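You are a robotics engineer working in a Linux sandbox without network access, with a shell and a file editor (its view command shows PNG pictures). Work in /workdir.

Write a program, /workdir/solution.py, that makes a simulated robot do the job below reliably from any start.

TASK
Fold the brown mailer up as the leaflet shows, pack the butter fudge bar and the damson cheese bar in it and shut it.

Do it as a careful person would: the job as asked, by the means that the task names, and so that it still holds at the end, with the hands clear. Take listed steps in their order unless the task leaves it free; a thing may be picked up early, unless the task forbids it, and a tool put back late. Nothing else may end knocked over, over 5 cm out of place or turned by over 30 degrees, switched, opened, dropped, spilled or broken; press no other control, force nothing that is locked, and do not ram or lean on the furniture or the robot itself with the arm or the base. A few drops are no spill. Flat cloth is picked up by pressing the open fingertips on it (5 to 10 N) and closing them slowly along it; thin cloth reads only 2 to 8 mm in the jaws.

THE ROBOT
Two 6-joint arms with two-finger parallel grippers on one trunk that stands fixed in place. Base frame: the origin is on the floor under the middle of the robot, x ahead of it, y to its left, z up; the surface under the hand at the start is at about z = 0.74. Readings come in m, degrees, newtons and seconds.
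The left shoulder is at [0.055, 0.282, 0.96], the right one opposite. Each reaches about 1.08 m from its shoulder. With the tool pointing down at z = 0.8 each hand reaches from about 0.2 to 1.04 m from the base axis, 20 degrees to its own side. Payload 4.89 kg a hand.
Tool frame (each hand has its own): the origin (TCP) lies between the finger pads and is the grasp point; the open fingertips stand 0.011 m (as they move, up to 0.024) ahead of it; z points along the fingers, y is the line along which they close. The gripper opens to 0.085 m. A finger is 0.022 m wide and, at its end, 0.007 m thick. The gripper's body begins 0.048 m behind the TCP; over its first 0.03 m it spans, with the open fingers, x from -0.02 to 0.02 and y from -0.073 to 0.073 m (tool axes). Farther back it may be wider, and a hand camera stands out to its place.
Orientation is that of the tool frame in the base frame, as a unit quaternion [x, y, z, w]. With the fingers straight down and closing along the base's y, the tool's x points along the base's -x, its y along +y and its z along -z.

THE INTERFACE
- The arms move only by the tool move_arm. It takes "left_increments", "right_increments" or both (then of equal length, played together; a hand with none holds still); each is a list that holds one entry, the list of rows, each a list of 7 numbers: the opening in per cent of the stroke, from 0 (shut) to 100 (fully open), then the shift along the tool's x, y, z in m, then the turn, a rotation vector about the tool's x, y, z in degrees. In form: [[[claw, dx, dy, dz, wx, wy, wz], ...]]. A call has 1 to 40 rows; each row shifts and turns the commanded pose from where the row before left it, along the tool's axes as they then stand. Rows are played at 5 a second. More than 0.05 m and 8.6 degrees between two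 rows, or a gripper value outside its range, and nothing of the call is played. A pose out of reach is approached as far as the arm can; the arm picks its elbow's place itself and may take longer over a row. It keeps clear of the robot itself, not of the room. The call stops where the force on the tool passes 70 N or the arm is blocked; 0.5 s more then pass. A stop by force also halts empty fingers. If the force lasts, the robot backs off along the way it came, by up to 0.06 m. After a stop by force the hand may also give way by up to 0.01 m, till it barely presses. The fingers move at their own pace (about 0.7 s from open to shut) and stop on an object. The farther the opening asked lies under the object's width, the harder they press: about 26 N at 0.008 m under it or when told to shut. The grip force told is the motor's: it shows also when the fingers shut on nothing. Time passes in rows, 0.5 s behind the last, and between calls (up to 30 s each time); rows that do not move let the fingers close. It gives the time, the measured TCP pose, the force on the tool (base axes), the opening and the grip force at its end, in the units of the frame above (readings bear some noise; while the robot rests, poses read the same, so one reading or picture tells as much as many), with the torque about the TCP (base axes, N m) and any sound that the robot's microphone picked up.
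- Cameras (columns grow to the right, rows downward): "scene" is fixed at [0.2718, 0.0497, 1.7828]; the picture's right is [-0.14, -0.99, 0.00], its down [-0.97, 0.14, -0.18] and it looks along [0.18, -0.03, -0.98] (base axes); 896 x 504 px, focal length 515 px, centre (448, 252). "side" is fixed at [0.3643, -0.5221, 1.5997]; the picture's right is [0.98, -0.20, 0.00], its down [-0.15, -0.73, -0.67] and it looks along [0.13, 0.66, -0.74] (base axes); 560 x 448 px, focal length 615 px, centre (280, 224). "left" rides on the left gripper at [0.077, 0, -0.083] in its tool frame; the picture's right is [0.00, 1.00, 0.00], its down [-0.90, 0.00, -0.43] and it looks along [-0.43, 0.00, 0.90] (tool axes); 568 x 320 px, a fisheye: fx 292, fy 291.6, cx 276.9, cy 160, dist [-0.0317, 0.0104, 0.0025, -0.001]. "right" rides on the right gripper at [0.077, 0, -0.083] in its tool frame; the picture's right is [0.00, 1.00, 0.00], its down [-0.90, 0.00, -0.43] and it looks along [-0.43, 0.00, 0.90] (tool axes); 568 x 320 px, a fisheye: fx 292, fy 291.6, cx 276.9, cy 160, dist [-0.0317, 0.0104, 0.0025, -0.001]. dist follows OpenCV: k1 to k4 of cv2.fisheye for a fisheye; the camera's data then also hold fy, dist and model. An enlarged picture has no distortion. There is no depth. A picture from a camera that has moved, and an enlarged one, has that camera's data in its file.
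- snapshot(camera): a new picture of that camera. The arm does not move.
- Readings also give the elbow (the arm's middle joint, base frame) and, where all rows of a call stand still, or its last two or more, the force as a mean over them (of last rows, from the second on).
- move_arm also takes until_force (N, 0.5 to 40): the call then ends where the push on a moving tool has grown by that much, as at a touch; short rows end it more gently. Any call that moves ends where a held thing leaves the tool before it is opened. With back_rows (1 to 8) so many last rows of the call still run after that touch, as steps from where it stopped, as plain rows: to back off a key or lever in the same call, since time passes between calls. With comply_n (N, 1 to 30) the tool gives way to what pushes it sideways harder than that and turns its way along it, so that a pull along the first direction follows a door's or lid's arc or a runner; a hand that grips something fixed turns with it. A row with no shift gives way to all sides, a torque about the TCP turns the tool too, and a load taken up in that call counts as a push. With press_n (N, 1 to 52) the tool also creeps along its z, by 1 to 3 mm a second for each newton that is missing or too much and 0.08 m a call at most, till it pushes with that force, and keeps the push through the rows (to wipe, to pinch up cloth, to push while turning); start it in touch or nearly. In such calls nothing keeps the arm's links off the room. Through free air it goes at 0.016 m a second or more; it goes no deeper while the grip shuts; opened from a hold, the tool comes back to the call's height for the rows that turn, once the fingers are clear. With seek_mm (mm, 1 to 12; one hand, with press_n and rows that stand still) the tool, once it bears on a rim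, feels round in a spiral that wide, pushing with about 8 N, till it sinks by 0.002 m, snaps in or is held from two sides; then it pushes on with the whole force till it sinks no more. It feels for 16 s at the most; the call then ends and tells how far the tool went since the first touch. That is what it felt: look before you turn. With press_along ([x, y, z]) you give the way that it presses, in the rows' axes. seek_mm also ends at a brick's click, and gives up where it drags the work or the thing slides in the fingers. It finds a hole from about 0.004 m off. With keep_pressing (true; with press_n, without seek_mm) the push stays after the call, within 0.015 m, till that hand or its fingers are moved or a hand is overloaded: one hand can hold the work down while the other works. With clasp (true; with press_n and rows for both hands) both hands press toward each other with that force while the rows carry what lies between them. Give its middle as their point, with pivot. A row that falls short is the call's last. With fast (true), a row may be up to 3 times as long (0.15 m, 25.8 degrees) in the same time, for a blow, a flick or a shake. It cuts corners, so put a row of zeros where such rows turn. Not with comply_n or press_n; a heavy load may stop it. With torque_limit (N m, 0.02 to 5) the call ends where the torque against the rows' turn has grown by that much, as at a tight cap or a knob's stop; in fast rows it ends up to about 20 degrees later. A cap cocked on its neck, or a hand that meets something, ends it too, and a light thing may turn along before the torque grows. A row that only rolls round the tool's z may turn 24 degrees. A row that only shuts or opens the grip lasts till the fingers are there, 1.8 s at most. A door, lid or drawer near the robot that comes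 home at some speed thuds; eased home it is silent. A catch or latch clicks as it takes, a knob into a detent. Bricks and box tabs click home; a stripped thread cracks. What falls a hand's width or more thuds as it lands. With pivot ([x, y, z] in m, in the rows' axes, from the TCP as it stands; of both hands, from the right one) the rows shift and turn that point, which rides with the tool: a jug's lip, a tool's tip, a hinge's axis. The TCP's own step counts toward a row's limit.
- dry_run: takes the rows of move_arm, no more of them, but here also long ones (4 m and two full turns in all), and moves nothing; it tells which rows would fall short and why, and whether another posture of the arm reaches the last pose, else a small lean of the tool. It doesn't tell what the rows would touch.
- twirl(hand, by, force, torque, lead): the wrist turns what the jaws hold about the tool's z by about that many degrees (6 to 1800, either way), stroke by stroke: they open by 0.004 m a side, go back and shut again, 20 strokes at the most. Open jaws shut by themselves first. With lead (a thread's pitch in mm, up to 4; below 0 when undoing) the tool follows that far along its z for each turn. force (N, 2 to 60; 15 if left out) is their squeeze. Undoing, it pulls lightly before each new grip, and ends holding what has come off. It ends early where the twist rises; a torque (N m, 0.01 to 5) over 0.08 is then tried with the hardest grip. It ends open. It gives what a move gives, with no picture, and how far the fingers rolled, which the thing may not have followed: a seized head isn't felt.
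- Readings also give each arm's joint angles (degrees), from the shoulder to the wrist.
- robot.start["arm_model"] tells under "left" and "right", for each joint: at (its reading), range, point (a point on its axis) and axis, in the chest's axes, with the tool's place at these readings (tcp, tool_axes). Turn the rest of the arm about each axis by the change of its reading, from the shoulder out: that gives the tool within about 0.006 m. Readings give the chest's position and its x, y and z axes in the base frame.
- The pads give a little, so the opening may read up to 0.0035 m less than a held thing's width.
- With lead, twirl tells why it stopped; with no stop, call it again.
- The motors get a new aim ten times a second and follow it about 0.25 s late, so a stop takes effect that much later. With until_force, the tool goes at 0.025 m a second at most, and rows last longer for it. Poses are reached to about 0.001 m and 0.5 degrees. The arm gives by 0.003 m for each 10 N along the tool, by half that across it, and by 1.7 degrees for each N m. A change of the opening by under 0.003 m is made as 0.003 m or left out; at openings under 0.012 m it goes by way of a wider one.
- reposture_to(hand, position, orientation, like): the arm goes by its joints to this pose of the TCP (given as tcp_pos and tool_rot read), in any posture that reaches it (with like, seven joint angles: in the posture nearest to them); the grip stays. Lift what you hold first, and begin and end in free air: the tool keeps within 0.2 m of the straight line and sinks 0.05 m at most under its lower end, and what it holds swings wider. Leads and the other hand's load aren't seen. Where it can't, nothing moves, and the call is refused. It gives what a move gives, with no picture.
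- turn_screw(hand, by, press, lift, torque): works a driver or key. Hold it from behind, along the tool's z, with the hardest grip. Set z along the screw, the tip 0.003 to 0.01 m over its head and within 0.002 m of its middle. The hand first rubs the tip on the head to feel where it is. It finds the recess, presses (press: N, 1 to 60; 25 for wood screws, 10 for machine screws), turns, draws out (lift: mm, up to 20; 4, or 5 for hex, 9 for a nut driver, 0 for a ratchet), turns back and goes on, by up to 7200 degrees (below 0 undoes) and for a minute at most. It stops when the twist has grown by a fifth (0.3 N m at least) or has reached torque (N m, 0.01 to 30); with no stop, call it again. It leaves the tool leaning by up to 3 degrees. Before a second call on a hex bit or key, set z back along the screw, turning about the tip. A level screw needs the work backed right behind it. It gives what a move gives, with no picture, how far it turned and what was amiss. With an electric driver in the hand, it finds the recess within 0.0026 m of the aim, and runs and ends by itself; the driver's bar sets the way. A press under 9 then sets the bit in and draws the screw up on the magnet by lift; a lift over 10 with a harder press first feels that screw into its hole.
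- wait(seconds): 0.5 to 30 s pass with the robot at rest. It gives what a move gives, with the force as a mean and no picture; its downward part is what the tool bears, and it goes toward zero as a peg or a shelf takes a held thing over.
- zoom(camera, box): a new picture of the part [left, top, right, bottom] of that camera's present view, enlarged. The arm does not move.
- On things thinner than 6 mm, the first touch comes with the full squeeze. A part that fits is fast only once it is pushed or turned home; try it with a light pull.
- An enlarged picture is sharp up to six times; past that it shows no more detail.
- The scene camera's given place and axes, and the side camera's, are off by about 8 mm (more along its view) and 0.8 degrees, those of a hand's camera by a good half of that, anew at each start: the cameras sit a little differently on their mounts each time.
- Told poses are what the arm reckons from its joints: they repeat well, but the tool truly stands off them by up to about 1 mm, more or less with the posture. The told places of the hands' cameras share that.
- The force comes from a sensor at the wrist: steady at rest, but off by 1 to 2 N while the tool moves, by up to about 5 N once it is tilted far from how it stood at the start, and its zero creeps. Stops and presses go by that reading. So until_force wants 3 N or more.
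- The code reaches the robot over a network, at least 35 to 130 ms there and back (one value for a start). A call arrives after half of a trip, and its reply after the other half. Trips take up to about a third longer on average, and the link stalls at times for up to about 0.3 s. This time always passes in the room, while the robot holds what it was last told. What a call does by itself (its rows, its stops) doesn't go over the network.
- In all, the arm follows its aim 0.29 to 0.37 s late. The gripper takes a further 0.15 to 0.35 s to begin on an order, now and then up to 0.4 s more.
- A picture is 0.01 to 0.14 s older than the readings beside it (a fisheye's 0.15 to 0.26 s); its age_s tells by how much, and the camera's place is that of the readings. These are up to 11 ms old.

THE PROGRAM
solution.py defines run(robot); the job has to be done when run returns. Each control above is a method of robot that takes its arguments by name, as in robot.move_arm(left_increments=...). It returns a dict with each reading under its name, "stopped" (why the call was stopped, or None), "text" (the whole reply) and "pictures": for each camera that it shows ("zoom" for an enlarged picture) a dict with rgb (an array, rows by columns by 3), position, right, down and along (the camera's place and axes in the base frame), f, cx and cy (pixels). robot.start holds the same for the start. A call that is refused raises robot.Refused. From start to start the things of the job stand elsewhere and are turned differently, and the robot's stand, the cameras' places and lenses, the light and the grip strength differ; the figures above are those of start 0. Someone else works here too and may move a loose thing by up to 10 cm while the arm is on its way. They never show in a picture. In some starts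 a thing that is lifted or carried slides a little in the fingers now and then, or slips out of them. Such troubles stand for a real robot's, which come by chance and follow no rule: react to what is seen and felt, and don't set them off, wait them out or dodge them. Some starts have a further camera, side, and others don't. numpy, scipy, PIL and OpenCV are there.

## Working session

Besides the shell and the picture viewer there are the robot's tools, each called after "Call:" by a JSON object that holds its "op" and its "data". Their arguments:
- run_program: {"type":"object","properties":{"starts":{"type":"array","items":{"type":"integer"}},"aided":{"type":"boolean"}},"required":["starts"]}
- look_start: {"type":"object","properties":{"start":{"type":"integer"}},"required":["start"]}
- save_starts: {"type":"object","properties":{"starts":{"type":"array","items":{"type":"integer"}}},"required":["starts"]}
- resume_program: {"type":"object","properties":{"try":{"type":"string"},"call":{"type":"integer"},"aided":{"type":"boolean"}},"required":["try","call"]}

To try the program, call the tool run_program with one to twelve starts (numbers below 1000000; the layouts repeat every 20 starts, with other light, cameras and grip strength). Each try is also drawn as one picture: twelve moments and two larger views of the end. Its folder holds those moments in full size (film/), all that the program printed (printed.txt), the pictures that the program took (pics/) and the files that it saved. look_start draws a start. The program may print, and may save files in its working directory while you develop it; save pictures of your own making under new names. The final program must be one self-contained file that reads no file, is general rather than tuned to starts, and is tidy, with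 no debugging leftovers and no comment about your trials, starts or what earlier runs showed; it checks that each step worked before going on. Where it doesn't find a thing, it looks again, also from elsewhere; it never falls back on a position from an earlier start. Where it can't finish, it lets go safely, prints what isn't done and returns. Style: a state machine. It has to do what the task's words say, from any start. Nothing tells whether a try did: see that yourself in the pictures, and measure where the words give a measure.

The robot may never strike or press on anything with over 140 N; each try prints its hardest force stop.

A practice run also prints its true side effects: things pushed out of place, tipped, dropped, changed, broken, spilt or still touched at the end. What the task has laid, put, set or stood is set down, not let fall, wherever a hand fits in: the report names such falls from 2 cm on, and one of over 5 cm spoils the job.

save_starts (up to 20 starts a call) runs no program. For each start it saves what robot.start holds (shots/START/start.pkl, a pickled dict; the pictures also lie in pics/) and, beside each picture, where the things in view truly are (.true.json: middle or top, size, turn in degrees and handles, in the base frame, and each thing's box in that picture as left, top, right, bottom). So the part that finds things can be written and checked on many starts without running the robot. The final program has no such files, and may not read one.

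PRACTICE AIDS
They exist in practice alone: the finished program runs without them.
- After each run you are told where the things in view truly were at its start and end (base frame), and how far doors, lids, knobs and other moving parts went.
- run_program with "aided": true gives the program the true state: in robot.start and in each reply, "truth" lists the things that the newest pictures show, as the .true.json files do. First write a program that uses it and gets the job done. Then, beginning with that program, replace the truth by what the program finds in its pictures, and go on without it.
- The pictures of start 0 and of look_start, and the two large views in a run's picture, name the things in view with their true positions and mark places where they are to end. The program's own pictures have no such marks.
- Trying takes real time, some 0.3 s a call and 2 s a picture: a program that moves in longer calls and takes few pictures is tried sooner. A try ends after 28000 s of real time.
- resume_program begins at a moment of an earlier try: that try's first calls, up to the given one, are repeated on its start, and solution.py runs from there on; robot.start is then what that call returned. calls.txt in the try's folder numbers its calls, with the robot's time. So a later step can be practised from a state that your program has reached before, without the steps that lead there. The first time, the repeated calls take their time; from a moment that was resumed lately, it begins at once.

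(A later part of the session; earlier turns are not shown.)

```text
truly, at the end (base frame, m): brown mailer middle [0.491, -0.031, 0.741], turned -90.0 degrees; butter fudge bar middle [0.492, 0.016, 0.753], turned -178.0 degrees; brown mailer inside top [0.495, -0.031, 0.743], turned -90.0 degrees; damson cheese bar middle [0.493, -0.049, 0.753], turned -179.0 degrees; brown mailer left wall top middle [0.491, 0.06, 0.809], turned to 89.5 degrees (shut 90.0, open 0.0); brown mailer right wall top middle [0.492, -0.121, 0.808], turned to 93.6 degrees (shut 90.0, open 0.0); brown mailer left outer wall middle [0.491, 0.063, 0.775], turned to 89.6 degrees (shut 90.0, open 0.0); brown mailer right outer wall middle [0.492, -0.124, 0.775], turned to 89.6 degrees (shut 90.0, open 0.0); brown mailer left lid wing middle [0.492, 0.051, 0.781], turned to 90.7 degrees (shut 90.0, open 0.0); brown mailer left front ear middle [0.458, 0.059, 0.774], turned to 89.5 degrees (shut 90.0, open 0.0); brown mailer left inner wall middle [0.491, 0.056, 0.776], turned to 89.9 degrees (shut 90.0, open 0.0); brown mailer right lid wing middle [0.493, -0.112, 0.781], turned to 90.7 degrees (shut 90.0, open 0.0); brown mailer right front ear middle [0.459, -0.121, 0.774], turned to 89.5 degrees (shut 90.0, open 0.0); brown mailer right inner wall middle [0.492, -0.117, 0.775], turned to 85.8 degrees (shut 90.0, open 0.0); brown mailer left back ear middle [0.523, 0.06, 0.773], turned to 89.5 degrees (shut 90.0, open 0.0); brown mailer right back ear middle [0.524, -0.121, 0.773], turned to 89.5 degrees (shut 90.0, open 0.0)
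truly, parts that move: brown mailer left front ear turns from 90 (shut) to 0 (open) degrees: -0 at the start, -64.8 to 158.5 on the way, 89.5 at the end; brown mailer left inner wall turns from 90 (shut) to 0 (open) degrees: 0 at the start, 0 to 126.1 on the way, 89.9 at the end; brown mailer left wall top turns from 90 (shut) to 0 (open) degrees: 0 at the start, -0.5 to 90.8 on the way, 89.5 at the end; brown mailer left outer wall turns from 90 (shut) to 0 (open) degrees: -0 at the start, -1.1 to 90.4 on the way, 89.6 at the end; brown mailer right lid wing turns from 90 (shut) to 0 (open) degrees: 0 at the start, 0 to 166.8 on the way, 90.7 at the end; brown mailer right back ear turns from 90 (shut) to 0 (open) degrees: 0 at the start, -59.5 to 156.8 on the way, 89.5 at the end; brown mailer lid turns from 90 (shut) to 0 (open) degrees: -0 at the start, -1.4 to 91.2 on the way, 91.2 at the end; brown mailer tuck flap turns from 90 (shut) to 0 (open) degrees: -0 at the start, -42.3 to 112 on the way, 88.4 at the end
The mailer is folded, packed and shut.

start 208: the program ran to its end; ended at 777 s after 397 calls; force stops 1, the hardest at 70 N; side effects: none; picture: runs/041_start208/film.png
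truly, at the start (base frame, m): brown mailer middle [0.662, -0.16, 0.741], turned 0.0 degrees; butter fudge bar middle [0.773, 0.239, 0.75], turned 101.0 degrees; brown mailer inside top [0.662, -0.156, 0.743], turned 0.0 degrees; damson cheese bar middle [0.721, -0.452, 0.75], turned -132.0 degrees; brown mailer front wall middle [0.662, -0.252, 0.741], turned to 0.0 degrees (shut 90.0, open 0.0); brown mailer left front ear middle [0.546, -0.252, 0.741], turned to -0.0 degrees (shut 90.0, open 0.0); brown mailer left lid wing middle [0.554, 0.023, 0.741], turned to 0.0 degrees (shut 90.0, open 0.0); brown mailer right front ear middle [0.778, -0.25, 0.741], turned to -0.0 degrees (shut 90.0, open 0.0); brown mailer tuck flap middle [0.66, 0.111, 0.741], turned to -0.0 degrees (shut 90.0, open 0.0); brown mailer lid middle [0.661, 0.024, 0.741], turned to -0.0 degrees (shut 90.0, open 0.0); brown mailer left outer wall middle [0.535, -0.161, 0.741], turned to -0.0 degrees (shut 90.0, open 0.0); brown mailer left back ear middle [0.545, -0.069, 0.741], turned to 0.0 degrees (shut 90.0, open 0.0); brown mailer left wall top middle [0.498, -0.161, 0.741], turned to 0.0 degrees (shut 90.0, open 0.0); brown mailer right outer wall middle [0.789, -0.159, 0.741], turned to -0.0 degrees (shut 90.0, open 0.0); brown mailer back wall middle [0.661, -0.067, 0.741], turned to -0.0 degrees (shut 90.0, open 0.0); brown mailer left inner wall middle [0.462, -0.161, 0.741], turned to 0.0 degrees (shut 90.0, open 0.0)
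truly, at the end (base frame, m): brown mailer middle [0.484, -0.032, 0.741], turned -90.0 degrees; butter fudge bar middle [0.489, 0.016, 0.753], turned -179.0 degrees; brown mailer inside top [0.488, -0.032, 0.743], turned -90.0 degrees; damson cheese bar middle [0.485, -0.05, 0.753], turned -179.0 degrees; brown mailer left wall top middle [0.483, 0.058, 0.808], turned to 92.0 degrees (shut 90.0, open 0.0); brown mailer right wall top middle [0.485, -0.122, 0.808], turned to 93.0 degrees (shut 90.0, open 0.0); brown mailer left outer wall middle [0.483, 0.061, 0.775], turned to 89.6 degrees (shut 90.0, open 0.0); brown mailer right outer wall middle [0.485, -0.126, 0.775], turned to 89.6 degrees (shut 90.0, open 0.0); brown mailer left lid wing middle [0.484, 0.049, 0.781], turned to 91.3 degrees (shut 90.0, open 0.0); brown mailer left front ear middle [0.45, 0.058, 0.774], turned to 89.5 degrees (shut 90.0, open 0.0); brown mailer left inner wall middle [0.483, 0.054, 0.775], turned to 87.3 degrees (shut 90.0, open 0.0); brown mailer right front ear middle [0.452, -0.123, 0.774], turned to 89.5 degrees (shut 90.0, open 0.0); brown mailer right lid wing middle [0.485, -0.113, 0.781], turned to 93.0 degrees (shut 90.0, open 0.0); brown mailer right inner wall middle [0.485, -0.119, 0.775], turned to 86.4 degrees (shut 90.0, open 0.0); brown mailer left back ear middle [0.515, 0.058, 0.773], turned to 89.5 degrees (shut 90.0, open 0.0); brown mailer right back ear middle [0.517, -0.122, 0.773], turned to 89.5 degrees (shut 90.0, open 0.0)
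truly, parts that move: brown mailer front wall turns from 90 (shut) to 0 (open) degrees: 0 at the start, 0 to 160.9 on the way, 89.3 at the end; brown mailer left front ear turns from 90 (shut) to 0 (open) degrees: -0 at the start, -68 to 158.3 on the way, 89.5 at the end; brown mailer left lid wing turns from 90 (shut) to 0 (open) degrees: 0 at the start, -0.2 to 167.1 on the way, 91.3 at the end; brown mailer right front ear turns from 90 (shut) to 0 (open) degrees: -0 at the start, -68 to 158 on the way, 89.5 at the end; brown mailer tuck flap turns from 90 (shut) to 0 (open) degrees: -0 at the start, -41.6 to 112 on the way, 88.6 at the end; brown mailer lid turns from 90 (shut) to 0 (open) degrees: -0 at the start, -1.4 to 91 on the way, 91 at the end; brown mailer left outer wall turns from 90 (shut) to 0 (open) degrees: -0 at the start, -0.4 to 90.5 on the way, 89.6 at the end; brown mailer left back ear turns from 90 (shut) to 0 (open) degrees: 0 at the start, -60.8 to 160.9 on the way, 89.5 at the end
Could not pack the butter fudge bar: the butter fudge bar slipped.
Could not pack the butter fudge bar: the butter fudge bar is not where it was seen.
The mailer is folded, packed and shut.

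start 210: the program ran to its end; ended at 610 s after 312 calls; force stops 0; side effects: none; picture: runs/041_start210/film.png
truly, at the start (base frame, m): brown mailer middle [0.51, 0.044, 0.741], turned -99.0 degrees; butter fudge bar middle [0.757, 0.374, 0.75], turned 60.0 degrees; brown mailer inside top [0.514, 0.043, 0.743], turned -99.0 degrees; damson cheese bar middle [0.569, -0.247, 0.75], turned -131.0 degrees; brown mailer right inner wall middle [0.478, -0.154, 0.741], turned to 0.0 degrees (shut 90.0, open 0.0); brown mailer right wall top middle [0.484, -0.118, 0.741], turned to 0.0 degrees (shut 90.0, open 0.0); brown mailer left inner wall middle [0.541, 0.241, 0.741], turned to 0.0 degrees (shut 90.0, open 0.0); brown mailer left wall top middle [0.535, 0.205, 0.741], turned to 0.0 degrees (shut 90.0, open 0.0); brown mailer right outer wall middle [0.49, -0.082, 0.741], turned to -0.0 degrees (shut 90.0, open 0.0); brown mailer right back ear middle [0.582, -0.085, 0.741], turned to 0.0 degrees (shut 90.0, open 0.0); brown mailer left outer wall middle [0.529, 0.169, 0.741], turned to -0.0 degrees (shut 90.0, open 0.0); brown mailer left back ear middle [0.618, 0.144, 0.741], turned to 0.0 degrees (shut 90.0, open 0.0); brown mailer left front ear middle [0.438, 0.173, 0.741], turned to -0.0 degrees (shut 90.0, open 0.0); brown mailer right lid wing middle [0.675, -0.091, 0.741], turned to 0.0 degrees (shut 90.0, open 0.0); brown mailer right front ear middle [0.402, -0.057, 0.741], turned to -0.0 degrees (shut 90.0, open 0.0); brown mailer left lid wing middle [0.708, 0.121, 0.741], turned to 0.0 degrees (shut 90.0, open 0.0)
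truly, at the end (base frame, m): brown mailer middle [0.478, -0.033, 0.741], turned -88.0 degrees; butter fudge bar middle [0.478, 0.017, 0.753], turned 3.0 degrees; brown mailer inside top [0.482, -0.033, 0.743], turned -88.0 degrees; damson cheese bar middle [0.479, -0.05, 0.753], turned -178.0 degrees; brown mailer right wall top middle [0.481, -0.123, 0.808], turned to 93.2 degrees (shut 90.0, open 0.0); brown mailer left wall top middle [0.475, 0.057, 0.809], turned to 86.9 degrees (shut 90.0, open 0.0); brown mailer right outer wall middle [0.481, -0.127, 0.775], turned to 89.6 degrees (shut 90.0, open 0.0); brown mailer left outer wall middle [0.475, 0.06, 0.775], turned to 89.6 degrees (shut 90.0, open 0.0); brown mailer right lid wing middle [0.481, -0.115, 0.782], turned to 91.3 degrees (shut 90.0, open 0.0); brown mailer right front ear middle [0.448, -0.124, 0.774], turned to 89.5 degrees (shut 90.0, open 0.0); brown mailer left lid wing middle [0.476, 0.049, 0.782], turned to 90.3 degrees (shut 90.0, open 0.0); brown mailer right inner wall middle [0.481, -0.12, 0.775], turned to 86.2 degrees (shut 90.0, open 0.0); brown mailer left front ear middle [0.442, 0.056, 0.774], turned to 89.5 degrees (shut 90.0, open 0.0); brown mailer left inner wall middle [0.475, 0.053, 0.776], turned to 92.5 degrees (shut 90.0, open 0.0); brown mailer right back ear middle [0.513, -0.122, 0.773], turned to 89.5 degrees (shut 90.0, open 0.0); brown mailer left back ear middle [0.507, 0.058, 0.773], turned to 89.5 degrees (shut 90.0, open 0.0)
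truly, parts that move: brown mailer right inner wall turns from 90 (shut) to 0 (open) degrees: 0 at the start, 0 to 131.1 on the way, 86.2 at the end; brown mailer right wall top turns from 90 (shut) to 0 (open) degrees: 0 at the start, -0.6 to 94 on the way, 93.2 at the end; brown mailer left inner wall turns from 90 (shut) to 0 (open) degrees: 0 at the start, 0 to 127.4 on the way, 92.5 at the end; brown mailer left wall top turns from 90 (shut) to 0 (open) degrees: 0 at the start, -0.4 to 87.3 on the way, 86.9 at the end; brown mailer right outer wall turns from 90 (shut) to 0 (open) degrees: -0 at the start, -0.1 to 90.5 on the way, 89.6 at the end; brown mailer right back ear turns from 90 (shut) to 0 (open) degrees: 0 at the start, -61.9 to 157.6 on the way, 89.5 at the end; brown mailer left outer wall turns from 90 (shut) to 0 (open) degrees: -0 at the start, -0.7 to 90.4 on the way, 89.6 at the end; brown mailer left back ear turns from 90 (shut) to 0 (open) degrees: 0 at the start, -61.9 to 156.9 on the way, 89.5 at the end
The mailer is folded, packed and shut.

start 211: the program ran to its end; ended at 620 s after 321 calls; force stops 0; side effects: none; picture: runs/041_start211/film.png
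truly, at the start (base frame, m): brown mailer middle [0.483, -0.025, 0.741], turned -85.0 degrees; butter fudge bar middle [0.408, 0.265, 0.75], turned -41.0 degrees; brown mailer inside top [0.487, -0.024, 0.743], turned -85.0 degrees; damson cheese bar middle [0.669, -0.45, 0.75], turned 62.0 degrees; brown mailer left back ear middle [0.563, 0.1, 0.741], turned to 0.0 degrees (shut 90.0, open 0.0); brown mailer left wall top middle [0.468, 0.139, 0.741], turned to 0.0 degrees (shut 90.0, open 0.0); brown mailer left inner wall middle [0.465, 0.175, 0.741], turned to 0.0 degrees (shut 90.0, open 0.0); brown mailer left outer wall middle [0.472, 0.102, 0.741], turned to -0.0 degrees (shut 90.0, open 0.0); brown mailer left lid wing middle [0.657, 0.099, 0.741], turned to 0.0 degrees (shut 90.0, open 0.0); brown mailer left front ear middle [0.382, 0.083, 0.741], turned to -0.0 degrees (shut 90.0, open 0.0); brown mailer back wall middle [0.575, -0.016, 0.741], turned to -0.0 degrees (shut 90.0, open 0.0); brown mailer lid middle [0.666, -0.008, 0.741], turned to -0.0 degrees (shut 90.0, open 0.0); brown mailer front wall middle [0.391, -0.033, 0.741], turned to 0.0 degrees (shut 90.0, open 0.0); brown mailer tuck flap middle [0.753, 0.0, 0.741], turned to -0.0 degrees (shut 90.0, open 0.0); brown mailer right inner wall middle [0.502, -0.224, 0.741], turned to 0.0 degrees (shut 90.0, open 0.0); brown mailer right back ear middle [0.585, -0.132, 0.741], turned to 0.0 degrees (shut 90.0, open 0.0)
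truly, at the end (base frame, m): brown mailer middle [0.428, -0.032, 0.741], turned -91.0 degrees; butter fudge bar middle [0.431, 0.016, 0.753], turned 0.0 degrees; brown mailer inside top [0.432, -0.032, 0.743], turned -91.0 degrees; damson cheese bar middle [0.428, -0.051, 0.753], turned -1.0 degrees; brown mailer left wall top middle [0.43, 0.058, 0.809], turned to 88.3 degrees (shut 90.0, open 0.0); brown mailer right wall top middle [0.426, -0.122, 0.808], turned to 92.9 degrees (shut 90.0, open 0.0); brown mailer left outer wall middle [0.43, 0.062, 0.775], turned to 89.6 degrees (shut 90.0, open 0.0); brown mailer right outer wall middle [0.426, -0.125, 0.775], turned to 89.6 degrees (shut 90.0, open 0.0); brown mailer left lid wing middle [0.43, 0.049, 0.782], turned to 91.7 degrees (shut 90.0, open 0.0); brown mailer left front ear middle [0.397, 0.059, 0.774], turned to 89.5 degrees (shut 90.0, open 0.0); brown mailer left inner wall middle [0.43, 0.055, 0.776], turned to 91.1 degrees (shut 90.0, open 0.0); brown mailer right lid wing middle [0.427, -0.113, 0.782], turned to 91.8 degrees (shut 90.0, open 0.0); brown mailer right front ear middle [0.393, -0.121, 0.774], turned to 89.5 degrees (shut 90.0, open 0.0); brown mailer right inner wall middle [0.426, -0.118, 0.775], turned to 86.5 degrees (shut 90.0, open 0.0); brown mailer left back ear middle [0.462, 0.058, 0.773], turned to 89.5 degrees (shut 90.0, open 0.0); brown mailer right back ear middle [0.458, -0.123, 0.773], turned to 89.5 degrees (shut 90.0, open 0.0)
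truly, parts that move: brown mailer left back ear turns from 90 (shut) to 0 (open) degrees: 0 at the start, -67.9 to 158 on the way, 89.5 at the end; brown mailer left wall top turns from 90 (shut) to 0 (open) degrees: 0 at the start, -0.9 to 89.4 on the way, 88.3 at the end; brown mailer left inner wall turns from 90 (shut) to 0 (open) degrees: 0 at the start, 0 to 125.6 on the way, 91.1 at the end; brown mailer left outer wall turns from 90 (shut) to 0 (open) degrees: -0 at the start, -0.7 to 90.4 on the way, 89.6 at the end; brown mailer left lid wing turns from 90 (shut) to 0 (open) degrees: 0 at the start, 0 to 168.5 on the way, 91.7 at the end; brown mailer left front ear turns from 90 (shut) to 0 (open) degrees: -0 at the start, -66.9 to 158 on the way, 89.5 at the end; brown mailer back wall turns from 90 (shut) to 0 (open) degrees: -0 at the start, -0 to 161.1 on the way, 91 at the end; brown mailer lid turns from 90 (shut) to 0 (open) degrees: -0 at the start, -0.8 to 90.2 on the way, 90.2 at the end
The mailer is folded, packed and shut.

start 215: the program ran to its end; ended at 657 s after 334 calls; force stops 1, the hardest at 70 N; side effects: none; picture: runs/041_start215/film.png
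truly, at the start (base frame, m): brown mailer middle [0.436, 0.054, 0.741], turned -105.0 degrees; butter fudge bar middle [0.586, 0.372, 0.75], turned -61.0 degrees; brown mailer inside top [0.44, 0.053, 0.743], turned -105.0 degrees; damson cheese bar middle [0.48, -0.307, 0.75], turned -14.0 degrees; brown mailer left inner wall middle [0.487, 0.247, 0.741], turned to 0.0 degrees (shut 90.0, open 0.0); brown mailer left back ear middle [0.554, 0.143, 0.741], turned to 0.0 degrees (shut 90.0, open 0.0); leaflet middle [0.861, 0.133, 0.873], turned -88.0 degrees; brown mailer left wall top middle [0.478, 0.212, 0.741], turned to 0.0 degrees (shut 90.0, open 0.0); brown mailer left lid wing middle [0.641, 0.111, 0.741], turned to 0.0 degrees (shut 90.0, open 0.0); brown mailer left outer wall middle [0.468, 0.177, 0.741], turned to -0.0 degrees (shut 90.0, open 0.0); brown mailer right lid wing middle [0.588, -0.096, 0.741], turned to 0.0 degrees (shut 90.0, open 0.0); brown mailer tuck flap middle [0.698, -0.014, 0.741], turned to -0.0 degrees (shut 90.0, open 0.0); brown mailer left front ear middle [0.377, 0.189, 0.741], turned to -0.0 degrees (shut 90.0, open 0.0); brown mailer back wall middle [0.526, 0.03, 0.741], turned to -0.0 degrees (shut 90.0, open 0.0); brown mailer lid middle [0.614, 0.008, 0.741], turned to -0.0 degrees (shut 90.0, open 0.0); brown mailer right back ear middle [0.496, -0.082, 0.741], turned to 0.0 degrees (shut 90.0, open 0.0)
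truly, at the end (base frame, m): brown mailer middle [0.453, -0.032, 0.741], turned -91.0 degrees; butter fudge bar middle [0.453, 0.017, 0.753], turned 1.0 degrees; brown mailer inside top [0.457, -0.032, 0.743], turned -91.0 degrees; damson cheese bar middle [0.456, -0.049, 0.753], turned -1.0 degrees; brown mailer left wall top middle [0.454, 0.058, 0.809], turned to 90.1 degrees (shut 90.0, open 0.0); brown mailer right wall top middle [0.451, -0.122, 0.808], turned to 92.9 degrees (shut 90.0, open 0.0); brown mailer left outer wall middle [0.454, 0.062, 0.775], turned to 89.6 degrees (shut 90.0, open 0.0); brown mailer right outer wall middle [0.451, -0.125, 0.775], turned to 89.6 degrees (shut 90.0, open 0.0); brown mailer left lid wing middle [0.455, 0.05, 0.782], turned to 90.1 degrees (shut 90.0, open 0.0); brown mailer left front ear middle [0.421, 0.059, 0.774], turned to 89.5 degrees (shut 90.0, open 0.0); brown mailer right lid wing middle [0.452, -0.113, 0.782], turned to 92.3 degrees (shut 90.0, open 0.0); brown mailer left inner wall middle [0.454, 0.054, 0.776], turned to 89.3 degrees (shut 90.0, open 0.0); brown mailer right front ear middle [0.418, -0.121, 0.774], turned to 89.5 degrees (shut 90.0, open 0.0); brown mailer right inner wall middle [0.451, -0.118, 0.775], turned to 86.5 degrees (shut 90.0, open 0.0); brown mailer left back ear middle [0.486, 0.058, 0.773], turned to 89.5 degrees (shut 90.0, open 0.0); brown mailer right back ear middle [0.483, -0.122, 0.773], turned to 89.5 degrees (shut 90.0, open 0.0)
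truly, parts that move: brown mailer left inner wall turns from 90 (shut) to 0 (open) degrees: 0 at the start, 0 to 128.2 on the way, 89.3 at the end; brown mailer left back ear turns from 90 (shut) to 0 (open) degrees: 0 at the start, -61.8 to 159 on the way, 89.5 at the end; brown mailer left wall top turns from 90 (shut) to 0 (open) degrees: 0 at the start, -1 to 91.1 on the way, 90.1 at the end; brown mailer left lid wing turns from 90 (shut) to 0 (open) degrees: 0 at the start, 0 to 166.1 on the way, 90.1 at the end; brown mailer left outer wall turns from 90 (shut) to 0 (open) degrees: -0 at the start, -0.8 to 90.4 on the way, 89.6 at the end; brown mailer right lid wing turns from 90 (shut) to 0 (open) degrees: 0 at the start, 0 to 167.5 on the way, 92.3 at the end; brown mailer tuck flap turns from 90 (shut) to 0 (open) degrees: -0 at the start, -41 to 113.7 on the way, 89 at the end; brown mailer left front ear turns from 90 (shut) to 0 (open) degrees: -0 at the start, -68 to 156.5 on the way, 89.5 at the end
Could not raise the back wall: the pad missed the card's edge.
The mailer is folded, packed and shut.

start 219: the program ran to its end; ended at 637 s after 312 calls; force stops 0; side effects: none; picture: runs/041_start219/film.png
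truly, at the start (base frame, m): brown mailer middle [0.522, -0.148, 0.741], turned 24.0 degrees; butter fudge bar middle [0.581, 0.274, 0.75], turned 5.0 degrees; brown mailer inside top [0.52, -0.144, 0.743], turned 24.0 degrees; damson cheese bar middle [0.684, -0.334, 0.75], turned 31.0 degrees; brown mailer right lid wing middle [0.546, 0.064, 0.741], turned to 0.0 degrees (shut 90.0, open 0.0); brown mailer right back ear middle [0.592, -0.018, 0.741], turned to 0.0 degrees (shut 90.0, open 0.0); brown mailer lid middle [0.448, 0.02, 0.741], turned to -0.0 degrees (shut 90.0, open 0.0); brown mailer tuck flap middle [0.413, 0.1, 0.741], turned to -0.0 degrees (shut 90.0, open 0.0); brown mailer back wall middle [0.485, -0.063, 0.741], turned to -0.0 degrees (shut 90.0, open 0.0); brown mailer right outer wall middle [0.638, -0.097, 0.741], turned to -0.0 degrees (shut 90.0, open 0.0); brown mailer right wall top middle [0.672, -0.082, 0.741], turned to 0.0 degrees (shut 90.0, open 0.0); brown mailer right inner wall middle [0.705, -0.067, 0.741], turned to 0.0 degrees (shut 90.0, open 0.0); brown mailer left lid wing middle [0.35, -0.022, 0.741], turned to 0.0 degrees (shut 90.0, open 0.0); brown mailer left front ear middle [0.452, -0.278, 0.741], turned to -0.0 degrees (shut 90.0, open 0.0); brown mailer left back ear middle [0.379, -0.111, 0.741], turned to 0.0 degrees (shut 90.0, open 0.0); brown mailer front wall middle [0.559, -0.232, 0.741], turned to 0.0 degrees (shut 90.0, open 0.0)
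truly, at the end (base frame, m): brown mailer middle [0.491, -0.03, 0.741], turned -88.0 degrees; butter fudge bar middle [0.491, 0.018, 0.753], turned 4.0 degrees; brown mailer inside top [0.495, -0.03, 0.743], turned -88.0 degrees; damson cheese bar middle [0.493, -0.048, 0.753], turned 3.0 degrees; brown mailer left wall top middle [0.487, 0.06, 0.809], turned to 89.6 degrees (shut 90.0, open 0.0); brown mailer right wall top middle [0.495, -0.12, 0.808], turned to 93.6 degrees (shut 90.0, open 0.0); brown mailer left outer wall middle [0.487, 0.063, 0.775], turned to 89.6 degrees (shut 90.0, open 0.0); brown mailer right outer wall middle [0.495, -0.124, 0.775], turned to 89.6 degrees (shut 90.0, open 0.0); brown mailer left lid wing middle [0.488, 0.051, 0.781], turned to 91.5 degrees (shut 90.0, open 0.0); brown mailer left front ear middle [0.454, 0.058, 0.774], turned to 89.5 degrees (shut 90.0, open 0.0); brown mailer left inner wall middle [0.487, 0.056, 0.776], turned to 89.8 degrees (shut 90.0, open 0.0); brown mailer right lid wing middle [0.495, -0.111, 0.781], turned to 91.7 degrees (shut 90.0, open 0.0); brown mailer right front ear middle [0.462, -0.122, 0.774], turned to 89.5 degrees (shut 90.0, open 0.0); brown mailer right inner wall middle [0.494, -0.116, 0.775], turned to 85.8 degrees (shut 90.0, open 0.0); brown mailer left back ear middle [0.519, 0.061, 0.773], turned to 89.5 degrees (shut 90.0, open 0.0); brown mailer right back ear middle [0.527, -0.119, 0.773], turned to 89.5 degrees (shut 90.0, open 0.0)
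truly, parts that move: brown mailer right lid wing turns from 90 (shut) to 0 (open) degrees: 0 at the start, 0 to 168.7 on the way, 91.7 at the end; brown mailer right back ear turns from 90 (shut) to 0 (open) degrees: 0 at the start, -62.7 to 157.8 on the way, 89.5 at the end; brown mailer lid turns from 90 (shut) to 0 (open) degrees: -0 at the start, -1.9 to 91.1 on the way, 91.1 at the end; brown mailer tuck flap turns from 90 (shut) to 0 (open) degrees: -0 at the start, -42.3 to 112.8 on the way, 88.5 at the end; brown mailer back wall turns from 90 (shut) to 0 (open) degrees: -0 at the start, -0 to 159.4 on the way, 91.1 at the end; brown mailer right outer wall turns from 90 (shut) to 0 (open) degrees: -0 at the start, -0.1 to 90.5 on the way, 89.6 at the end; brown mailer right wall top turns from 90 (shut) to 0 (open) degrees: 0 at the start, -1 to 94.9 on the way, 93.6 at the end; brown mailer right inner wall turns from 90 (shut) to 0 (open) degrees: 0 at the start, 0 to 128.3 on the way, 85.8 at the end
The mailer is folded, packed and shut.

start 220: the program ran to its end; ended at 627 s after 316 calls; force stops 0; side effects: none; picture: runs/041_start220/film.png
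truly, at the start (base frame, m): brown mailer middle [0.357, -0.067, 0.741], turned -67.0 degrees; butter fudge bar middle [0.534, 0.316, 0.75], turned -70.0 degrees; brown mailer inside top [0.361, -0.065, 0.743], turned -67.0 degrees; damson cheese bar middle [0.535, -0.232, 0.75], turned -42.0 degrees; brown mailer right back ear middle [0.486, -0.139, 0.741], turned to 0.0 degrees (shut 90.0, open 0.0); brown mailer right inner wall middle [0.435, -0.251, 0.741], turned to 0.0 degrees (shut 90.0, open 0.0); brown mailer right wall top middle [0.421, -0.218, 0.741], turned to 0.0 degrees (shut 90.0, open 0.0); brown mailer right outer wall middle [0.406, -0.184, 0.741], turned to -0.0 degrees (shut 90.0, open 0.0); brown mailer right lid wing middle [0.568, -0.095, 0.741], turned to 0.0 degrees (shut 90.0, open 0.0); brown mailer back wall middle [0.443, -0.031, 0.741], turned to -0.0 degrees (shut 90.0, open 0.0); brown mailer right front ear middle [0.318, -0.209, 0.741], turned to -0.0 degrees (shut 90.0, open 0.0); brown mailer lid middle [0.527, 0.004, 0.741], turned to -0.0 degrees (shut 90.0, open 0.0); brown mailer left lid wing middle [0.486, 0.103, 0.741], turned to 0.0 degrees (shut 90.0, open 0.0); brown mailer tuck flap middle [0.607, 0.038, 0.741], turned to -0.0 degrees (shut 90.0, open 0.0); brown mailer front wall middle [0.272, -0.102, 0.741], turned to 0.0 degrees (shut 90.0, open 0.0); leaflet middle [0.848, -0.106, 0.873], turned -92.0 degrees
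truly, at the end (base frame, m): brown mailer middle [0.414, -0.032, 0.741], turned -87.0 degrees; brown mailer inside top [0.418, -0.032, 0.743], turned -87.0 degrees; damson cheese bar middle [0.416, -0.05, 0.753], turned 3.0 degrees; brown mailer left wall top middle [0.409, 0.058, 0.808], turned to 91.6 degrees (shut 90.0, open 0.0); brown mailer right wall top middle [0.418, -0.123, 0.808], turned to 92.8 degrees (shut 90.0, open 0.0); brown mailer left outer wall middle [0.409, 0.061, 0.775], turned to 89.6 degrees (shut 90.0, open 0.0); brown mailer right outer wall middle [0.418, -0.126, 0.775], turned to 89.6 degrees (shut 90.0, open 0.0); brown mailer left front ear middle [0.376, 0.056, 0.774], turned to 89.5 degrees (shut 90.0, open 0.0); brown mailer left lid wing middle [0.41, 0.049, 0.781], turned to 91.0 degrees (shut 90.0, open 0.0); brown mailer left inner wall middle [0.409, 0.054, 0.775], turned to 87.8 degrees (shut 90.0, open 0.0); brown mailer right front ear middle [0.385, -0.124, 0.774], turned to 89.5 degrees (shut 90.0, open 0.0); brown mailer right lid wing middle [0.419, -0.113, 0.781], turned to 92.4 degrees (shut 90.0, open 0.0); brown mailer right inner wall middle [0.418, -0.119, 0.775], turned to 86.6 degrees (shut 90.0, open 0.0); brown mailer left back ear middle [0.441, 0.059, 0.773], turned to 89.5 degrees (shut 90.0, open 0.0); brown mailer right back ear middle [0.45, -0.121, 0.773], turned to 89.5 degrees (shut 90.0, open 0.0); brown mailer lid middle [0.414, -0.032, 0.806], turned to 91.2 degrees (shut 90.0, open 0.0)
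truly, parts that move: brown mailer right back ear turns from 90 (shut) to 0 (open) degrees: 0 at the start, -65.4 to 158.1 on the way, 89.5 at the end; brown mailer right inner wall turns from 90 (shut) to 0 (open) degrees: 0 at the start, 0 to 130.2 on the way, 86.6 at the end; brown mailer right wall top turns from 90 (shut) to 0 (open) degrees: 0 at the start, -0.7 to 93.5 on the way, 92.8 at the end; brown mailer right outer wall turns from 90 (shut) to 0 (open) degrees: -0 at the start, -0.1 to 90.5 on the way, 89.6 at the end; brown mailer right lid wing turns from 90 (shut) to 0 (open) degrees: 0 at the start, 0 to 168.2 on the way, 92.4 at the end; brown mailer back wall turns from 90 (shut) to 0 (open) degrees: -0 at the start, -0 to 160.3 on the way, 91.1 at the end; brown mailer right front ear turns from 90 (shut) to 0 (open) degrees: -0 at the start, -68.3 to 156.6 on the way, 89.5 at the end; brown mailer lid turns from 90 (shut) to 0 (open) degrees: -0 at the start, -1.3 to 91.2 on the way, 91.2 at the end
The mailer is folded, packed and shut.

start 222: the program ran to its end; ended at 684 s after 324 calls; force stops 0; side effects: none; picture: runs/041_start222/film.png
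truly, at the start (base frame, m): brown mailer middle [0.499, -0.126, 0.741], turned 66.0 degrees; butter fudge bar middle [0.57, 0.188, 0.75], turned -156.0 degrees; brown mailer inside top [0.495, -0.124, 0.743], turned 66.0 degrees; damson cheese bar middle [0.634, -0.382, 0.75], turned -32.0 degrees; brown mailer right inner wall middle [0.58, 0.057, 0.741], turned to 0.0 degrees (shut 90.0, open 0.0); brown mailer right wall top middle [0.566, 0.024, 0.741], turned to 0.0 degrees (shut 90.0, open 0.0); brown mailer right outer wall middle [0.551, -0.01, 0.741], turned to -0.0 degrees (shut 90.0, open 0.0); brown mailer right back ear middle [0.463, 0.017, 0.741], turned to 0.0 degrees (shut 90.0, open 0.0); brown mailer left inner wall middle [0.418, -0.309, 0.741], turned to 0.0 degrees (shut 90.0, open 0.0); brown mailer left front ear middle [0.535, -0.269, 0.741], turned to -0.0 degrees (shut 90.0, open 0.0); brown mailer left wall top middle [0.433, -0.276, 0.741], turned to 0.0 degrees (shut 90.0, open 0.0); brown mailer left outer wall middle [0.448, -0.242, 0.741], turned to -0.0 degrees (shut 90.0, open 0.0); brown mailer right lid wing middle [0.375, 0.046, 0.741], turned to 0.0 degrees (shut 90.0, open 0.0); brown mailer right front ear middle [0.63, -0.057, 0.741], turned to -0.0 degrees (shut 90.0, open 0.0); brown mailer left back ear middle [0.369, -0.195, 0.741], turned to 0.0 degrees (shut 90.0, open 0.0); brown mailer front wall middle [0.583, -0.163, 0.741], turned to 0.0 degrees (shut 90.0, open 0.0)
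truly, at the end (base frame, m): brown mailer middle [0.446, -0.026, 0.741], turned -87.0 degrees; brown mailer inside top [0.45, -0.026, 0.743], turned -87.0 degrees; damson cheese bar middle [0.448, -0.043, 0.753], turned 2.0 degrees; brown mailer right wall top middle [0.45, -0.116, 0.808], turned to 92.4 degrees (shut 90.0, open 0.0); brown mailer left wall top middle [0.442, 0.064, 0.809], turned to 88.0 degrees (shut 90.0, open 0.0); brown mailer right outer wall middle [0.45, -0.12, 0.775], turned to 89.6 degrees (shut 90.0, open 0.0); brown mailer left outer wall middle [0.442, 0.067, 0.775], turned to 89.6 degrees (shut 90.0, open 0.0); brown mailer right lid wing middle [0.45, -0.107, 0.782], turned to 92.1 degrees (shut 90.0, open 0.0); brown mailer right front ear middle [0.417, -0.118, 0.774], turned to 89.5 degrees (shut 90.0, open 0.0); brown mailer right inner wall middle [0.45, -0.112, 0.775], turned to 87.0 degrees (shut 90.0, open 0.0); brown mailer left lid wing middle [0.443, 0.055, 0.782], turned to 91.8 degrees (shut 90.0, open 0.0); brown mailer left front ear middle [0.409, 0.062, 0.774], turned to 89.5 degrees (shut 90.0, open 0.0); brown mailer left inner wall middle [0.442, 0.06, 0.776], turned to 91.4 degrees (shut 90.0, open 0.0); brown mailer right back ear middle [0.482, -0.115, 0.773], turned to 89.5 degrees (shut 90.0, open 0.0); brown mailer left back ear middle [0.474, 0.065, 0.773], turned to 89.5 degrees (shut 90.0, open 0.0); brown mailer lid middle [0.446, -0.026, 0.807], turned to 90.8 degrees (shut 90.0, open 0.0)
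truly, parts that move: brown mailer right inner wall turns from 90 (shut) to 0 (open) degrees: 0 at the start, 0 to 130.4 on the way, 87 at the end; brown mailer right wall top turns from 90 (shut) to 0 (open) degrees: 0 at the start, -1.2 to 93.1 on the way, 92.4 at the end; brown mailer right outer wall turns from 90 (shut) to 0 (open) degrees: -0 at the start, -0 to 90.5 on the way, 89.6 at the end; brown mailer right back ear turns from 90 (shut) to 0 (open) degrees: 0 at the start, -68.4 to 158.5 on the way, 89.5 at the end; brown mailer left inner wall turns from 90 (shut) to 0 (open) degrees: 0 at the start, 0 to 126.6 on the way, 91.4 at the end; brown mailer left front ear turns from 90 (shut) to 0 (open) degrees: -0 at the start, -69.8 to 156.4 on the way, 89.5 at the end; brown mailer left wall top turns from 90 (shut) to 0 (open) degrees: 0 at the start, -1.1 to 89.3 on the way, 88 at the end; brown mailer left outer wall turns from 90 (shut) to 0 (open) degrees: -0 at the start, -0.2 to 90.5 on the way, 89.6 at the end
The mailer is folded, packed and shut.

start 233: the program ran to its end; ended at 643 s after 333 calls; force stops 3, the hardest at 81 N; side effects: none; picture: runs/041_start233/film.png
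truly, at the start (base frame, m): brown mailer middle [0.382, -0.046, 0.741], turned -59.0 degrees; butter fudge bar middle [0.53, 0.222, 0.75], turned 154.0 degrees; brown mailer inside top [0.385, -0.044, 0.743], turned -59.0 degrees; damson cheese bar middle [0.513, -0.348, 0.75], turned -139.0 degrees; leaflet middle [0.802, 0.045, 0.873], turned -76.0 degrees; brown mailer tuck flap middle [0.612, 0.095, 0.741], turned to -0.0 degrees (shut 90.0, open 0.0); brown mailer lid middle [0.538, 0.05, 0.741], turned to -0.0 degrees (shut 90.0, open 0.0); brown mailer left lid wing middle [0.483, 0.142, 0.741], turned to 0.0 degrees (shut 90.0, open 0.0); brown mailer right inner wall middle [0.486, -0.216, 0.741], turned to 0.0 degrees (shut 90.0, open 0.0); brown mailer right lid wing middle [0.594, -0.041, 0.741], turned to 0.0 degrees (shut 90.0, open 0.0); brown mailer right wall top middle [0.467, -0.185, 0.741], turned to 0.0 degrees (shut 90.0, open 0.0); brown mailer back wall middle [0.461, 0.003, 0.741], turned to -0.0 degrees (shut 90.0, open 0.0); brown mailer left back ear middle [0.399, 0.101, 0.741], turned to 0.0 degrees (shut 90.0, open 0.0); brown mailer right outer wall middle [0.448, -0.154, 0.741], turned to -0.0 degrees (shut 90.0, open 0.0); brown mailer right back ear middle [0.52, -0.097, 0.741], turned to 0.0 degrees (shut 90.0, open 0.0); brown mailer right front ear middle [0.364, -0.192, 0.741], turned to -0.0 degrees (shut 90.0, open 0.0)
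truly, at the end (base frame, m): brown mailer middle [0.399, -0.05, 0.741], turned -89.0 degrees; butter fudge bar middle [0.399, -0.004, 0.753], turned -178.0 degrees; brown mailer inside top [0.403, -0.05, 0.743], turned -89.0 degrees; damson cheese bar middle [0.395, -0.189, 0.75], turned -179.0 degrees; brown mailer left lid wing middle [0.456, 0.058, 0.866], turned to 0.3 degrees (shut 90.0, open 0.0); brown mailer left wall top middle [0.397, 0.04, 0.808], turned to 93.2 degrees (shut 90.0, open 0.0); brown mailer left outer wall middle [0.397, 0.043, 0.775], turned to 89.6 degrees (shut 90.0, open 0.0); brown mailer tuck flap middle [0.458, -0.049, 0.953], turned to 1.0 degrees (shut 90.0, open 0.0); brown mailer left front ear middle [0.365, 0.039, 0.774], turned to 89.5 degrees (shut 90.0, open 0.0); brown mailer left inner wall middle [0.398, 0.036, 0.775], turned to 86.1 degrees (shut 90.0, open 0.0); brown mailer left back ear middle [0.43, 0.04, 0.774], turned to 89.5 degrees (shut 90.0, open 0.0); brown mailer lid middle [0.459, -0.049, 0.866], turned to 0.6 degrees (shut 90.0, open 0.0); brown mailer right lid wing middle [0.461, -0.156, 0.866], turned to 0.1 degrees (shut 90.0, open 0.0); brown mailer front wall middle [0.34, -0.052, 0.775], turned to 89.5 degrees (shut 90.0, open 0.0); brown mailer back wall middle [0.459, -0.049, 0.775], turned to 89.5 degrees (shut 90.0, open 0.0); brown mailer right wall top middle [0.401, -0.141, 0.808], turned to 93.3 degrees (shut 90.0, open 0.0)
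truly, parts that move: brown mailer tuck flap turns from 90 (shut) to 0 (open) degrees: -0 at the start, -41.7 to 69.7 on the way, 1 at the end; brown mailer lid turns from 90 (shut) to 0 (open) degrees: -0 at the start, -0 to 4.1 on the way, 0.6 at the end; brown mailer left lid wing turns from 90 (shut) to 0 (open) degrees: 0 at the start, 0 to 0.3 on the way, 0.3 at the end; brown mailer right inner wall turns from 90 (shut) to 0 (open) degrees: 0 at the start, 0 to 130.4 on the way, 86.1 at the end; brown mailer right lid wing turns from 90 (shut) to 0 (open) degrees: 0 at the start, 0 to 0.1 on the way, 0.1 at the end; brown mailer right wall top turns from 90 (shut) to 0 (open) degrees: 0 at the start, -0.7 to 95.1 on the way, 93.3 at the end; brown mailer back wall turns from 90 (shut) to 0 (open) degrees: -0 at the start, -0 to 161.5 on the way, 89.5 at the end; brown mailer left back ear turns from 90 (shut) to 0 (open) degrees: 0 at the start, -71.8 to 159.2 on the way, 89.5 at the end
Could not pack the damson cheese bar: the damson cheese bar slipped.
Could not pack the damson cheese bar: a finger came down on the damson cheese bar.
Could not pack the damson cheese bar: a finger came down on the damson cheese bar.
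Could not pack the damson cheese bar: a finger came down on the damson cheese bar.
Not done: pack the damson cheese bar; fold the tuck flap; fold the lid's right wing; fold the lid's left wing; shut the lid.

start 226: the program ran to its end; ended at 601 s after 306 calls; force stops 0; side effects: none; picture: runs/041_start226/film.png
truly, at the start (base frame, m): brown mailer middle [0.554, -0.071, 0.741], turned -118.0 degrees; butter fudge bar middle [0.709, 0.405, 0.75], turned -54.0 degrees; brown mailer inside top [0.557, -0.073, 0.743], turned -118.0 degrees; damson cheese bar middle [0.829, -0.315, 0.75], turned -175.0 degrees; brown mailer left inner wall middle [0.648, 0.105, 0.741], turned to 0.0 degrees (shut 90.0, open 0.0); brown mailer right lid wing middle [0.665, -0.252, 0.741], turned to 0.0 degrees (shut 90.0, open 0.0); brown mailer left wall top middle [0.631, 0.073, 0.741], turned to 0.0 degrees (shut 90.0, open 0.0); brown mailer right back ear middle [0.579, -0.217, 0.741], turned to 0.0 degrees (shut 90.0, open 0.0); brown mailer left outer wall middle [0.614, 0.041, 0.741], turned to -0.0 degrees (shut 90.0, open 0.0); brown mailer left front ear middle [0.528, 0.074, 0.741], turned to -0.0 degrees (shut 90.0, open 0.0); brown mailer lid middle [0.716, -0.158, 0.741], turned to -0.0 degrees (shut 90.0, open 0.0); brown mailer tuck flap middle [0.793, -0.199, 0.741], turned to -0.0 degrees (shut 90.0, open 0.0); brown mailer left back ear middle [0.689, -0.012, 0.741], turned to 0.0 degrees (shut 90.0, open 0.0); brown mailer back wall middle [0.636, -0.115, 0.741], turned to -0.0 degrees (shut 90.0, open 0.0); brown mailer right wall top middle [0.477, -0.216, 0.741], turned to -0.0 degrees (shut 90.0, open 0.0); brown mailer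 right inner wall middle [0.459, -0.248, 0.741], turned to 0.0 degrees (shut 90.0, open 0.0)
truly, at the end (base frame, m): brown mailer middle [0.513, -0.035, 0.741], turned -92.0 degrees; butter fudge bar middle [0.517, 0.013, 0.753], turned -1.0 degrees; brown mailer inside top [0.517, -0.036, 0.743], turned -92.0 degrees; damson cheese bar middle [0.516, -0.054, 0.753], turned 179.0 degrees; brown mailer left wall top middle [0.516, 0.055, 0.809], turned to 87.8 degrees (shut 90.0, open 0.0); brown mailer right wall top middle [0.511, -0.126, 0.808], turned to 93.3 degrees (shut 90.0, open 0.0); brown mailer left outer wall middle [0.516, 0.058, 0.775], turned to 89.6 degrees (shut 90.0, open 0.0); brown mailer right outer wall middle [0.51, -0.129, 0.775], turned to 89.6 degrees (shut 90.0, open 0.0); brown mailer left front ear middle [0.483, 0.056, 0.774], turned to 89.5 degrees (shut 90.0, open 0.0); brown mailer left lid wing middle [0.516, 0.046, 0.781], turned to 91.5 degrees (shut 90.0, open 0.0); brown mailer left inner wall middle [0.516, 0.051, 0.776], turned to 91.5 degrees (shut 90.0, open 0.0); brown mailer right lid wing middle [0.512, -0.117, 0.781], turned to 90.9 degrees (shut 90.0, open 0.0); brown mailer right front ear middle [0.478, -0.125, 0.774], turned to 89.5 degrees (shut 90.0, open 0.0); brown mailer right inner wall middle [0.511, -0.122, 0.775], turned to 86.1 degrees (shut 90.0, open 0.0); brown mailer left back ear middle [0.548, 0.054, 0.773], turned to 89.5 degrees (shut 90.0, open 0.0); brown mailer right back ear middle [0.543, -0.126, 0.773], turned to 89.5 degrees (shut 90.0, open 0.0)
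truly, parts that move: brown mailer left inner wall turns from 90 (shut) to 0 (open) degrees: 0 at the start, 0 to 126 on the way, 91.5 at the end; brown mailer right lid wing turns from 90 (shut) to 0 (open) degrees: 0 at the start, 0 to 167 on the way, 90.9 at the end; brown mailer left wall top turns from 90 (shut) to 0 (open) degrees: 0 at the start, -0.7 to 88.8 on the way, 87.8 at the end; brown mailer right back ear turns from 90 (shut) to 0 (open) degrees: 0 at the start, -60.7 to 156.8 on the way, 89.5 at the end; brown mailer left outer wall turns from 90 (shut) to 0 (open) degrees: -0 at the start, -1.7 to 90.5 on the way, 89.6 at the end; brown mailer left front ear turns from 90 (shut) to 0 (open) degrees: -0 at the start, -61.6 to 158.4 on the way, 89.5 at the end; brown mailer lid turns from 90 (shut) to 0 (open) degrees: -0 at the start, -1.6 to 91.3 on the way, 91.3 at the end; brown mailer tuck flap turns from 90 (shut) to 0 (open) degrees: -0 at the start, -42.2 to 112 on the way, 88.3 at the end
The mailer is folded, packed and shut.
```

```bash
cd /workdir; for s in 233 203 208; do echo "## $s"; ls runs/041_start$s; ls runs/041_start$s/pics | tr '\n' ' ' | tail -c 900; echo; done; tail -75 runs/041_start233/calls.txt | cut -c1-150
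```

```text
## 233
calls.txt
film
film.png
pics
printed.txt
solution.py
9_left.png 269_left.json 269_left.png 275_left.json 275_left.png 276_right.json 276_right.png 278_right.json 278_right.png 282_right.json 282_right.png 284_right.json 284_right.png 286_right.json 286_right.png 293_right.json 293_right.png 302_left.json 302_left.png 303_right.json 303_right.png 305_right.json 305_right.png 310_right.json 310_right.png 312_right.json 312_right.png 315_right.json 315_right.png 317_right.json 317_right.png 319_right.json 319_right.png 321_right.json 321_right.png 332_left.json 332_left.png 333_right.json 333_right.png 335_right.json 335_right.png 339_right.json 339_right.png 341_right.json 341_right.png 344_right.json 344_right.png 346_right.json 346_right.png 357_left.json 357_left.png 358_right.json 358_right.png 360_right.json 360_right.png 364_right.json 364_right.png 366_right.json 366_right.png 370_right.json 370_right.png 372_right.json 372_right.png 
## 203
calls.txt
film
film.png
pics
printed.txt
solution.py
eft.png 290_left.json 290_left.png 299_left.json 299_left.png 300_right.json 300_right.png 301_scene.json 301_scene.png 303_left.json 303_left.png 307_left.json 307_left.png 309_left.json 309_left.png 312_left.json 312_left.png 314_left.json 314_left.png 321_left.json 321_left.png 331_left.json 331_left.png 337_left.json 337_left.png 338_right.json 338_right.png 340_right.json 340_right.png 344_right.json 344_right.png 346_right.json 346_right.png 348_right.json 348_right.png 355_right.json 355_right.png 361_right.json 361_right.png 369_right.json 369_right.png 376_right.json 376_right.png 381_left.json 381_left.png 382_right.json 382_right.png 384_left.json 384_left.png 388_left.json 388_left.png 396_left.json 396_left.png 400_left.json 400_left.png 401_right.json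 401_right.png 403_left.json 403_left.png 407_left.json 407_left.png 418_left.json 418_left.png 419_right.json 419_right.png 
## 208
calls.txt
film
film.png
pics
printed.txt
solution.py
eft.png 318_scene.json 318_scene.png 319_left.json 319_left.png 326_left.json 326_left.png 327_right.json 327_right.png 329_left.json 329_left.png 333_left.json 333_left.png 335_left.json 335_left.png 339_left.json 339_left.png 341_left.json 341_left.png 347_left.json 347_left.png 358_left.json 358_left.png 363_left.json 363_left.png 364_right.json 364_right.png 366_right.json 366_right.png 370_right.json 370_right.png 372_right.json 372_right.png 374_right.json 374_right.png 381_right.json 381_right.png 387_right.json 387_right.png 395_right.json 395_right.png 402_right.json 402_right.png 406_left.json 406_left.png 407_right.json 407_right.png 409_left.json 409_left.png 414_left.json 414_left.png 421_left.json 421_left.png 426_left.json 426_left.png 427_right.json 427_right.png 429_left.json 429_left.png 433_left.json 433_left.png 444_left.json 444_left.png 445_right.json 445_right.png 
259 522.4 s snapshot
260 522.5 s snapshot
261 524.5 s move_arm
262 524.6 s snapshot
263 526.4 s move_arm
264 528.6 s move_arm
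265 531.0 s move_arm
266 531.1 s snapshot
267 534.6 s move_arm
268 534.7 s snapshot
269 538.2 s move_arm
270 541.6 s move_arm
271 541.7 s snapshot
272 543.2 s move_arm
273 543.3 s snapshot
274 545.2 s move_arm
275 545.4 s snapshot
276 548.0 s move_arm
277 548.1 s snapshot
278 549.1 s move_arm
279 550.2 s move_arm
280 553.3 s move_arm
281 556.5 s move_arm
282 558.0 s move_arm
283 561.4 s move_arm
284 562.7 s move_arm
285 564.0 s move_arm
286 565.8 s move_arm
287 565.9 s snapshot
288 566.1 s snapshot
289 567.8 s move_arm
290 568.0 s snapshot
291 569.8 s move_arm
292 572.0 s move_arm
293 574.4 s move_arm
294 574.5 s snapshot
295 578.0 s move_arm
296 578.1 s snapshot
297 581.5 s move_arm
298 585.0 s move_arm
299 585.1 s snapshot
300 587.6 s move_arm
301 587.8 s snapshot
302 588.8 s move_arm
303 589.8 s move_arm
304 592.2 s move_arm
305 595.7 s move_arm
306 597.1 s move_arm
307 600.5 s move_arm
308 601.6 s move_arm
309 603.1 s move_arm
310 605.0 s move_arm
311 605.2 s snapshot
312 605.3 s snapshot
313 607.1 s move_arm
314 607.2 s snapshot
315 609.0 s move_arm
316 611.2 s move_arm
317 613.6 s move_arm
318 613.8 s snapshot
319 617.2 s move_arm
320 617.4 s snapshot
321 620.8 s move_arm
322 624.2 s move_arm
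323 624.3 s snapshot
324 626.9 s move_arm
325 627.0 s snapshot
326 628.1 s move_arm
327 629.1 s move_arm
328 631.5 s move_arm
329 635.2 s move_arm
330 636.6 s move_arm
331 640.0 s move_arm
332 641.3 s move_arm
333 642.8 s move_arm
```

```bash
cd /workdir; cat > dev/mont.py <<'P'
import sys,glob,os,cv2,numpy as np
d,lo,hi=sys.argv[1],int(sys.argv[2]),int(sys.argv[3]); cam=sys.argv[4] if len(sys.argv)>4 else ''; w=int(sys.argv[5]) if len(sys.argv)>5 else 380
fs=[f for f in sorted(glob.glob(f'runs/{d}/pics/*{cam}.png')) if lo<=int(os.path.basename(f)[:3])<=hi]
ims=[]
for f in fs:
    im=cv2.resize(cv2.imread(f),(w,w*320//568),interpolation=cv2.INTER_AREA); cv2.putText(im,os.path.basename(f)[:-4],(4,14),0,0.5,(255,255,255),1); ims.append(im)
n=max(1,1520//w)
while len(ims)%n: ims.append(np.zeros_like(ims[0]))
cv2.imwrite('pics/m.png',np.vstack([np.hstack(ims[i:i+n]) for i in range(0,len(ims),n)]))
P
python3 dev/mont.py 041_start233 276 321 right; cp pics/m.png pics/m1.png;  python3 dev/mont.py 041_start203 262 314 left; cp pics/m.png pics/m2.png; python3 dev/mont.py 041_start208 262 347 left; cp pics/m.png pics/m3.png
```

```text
(no output)
```

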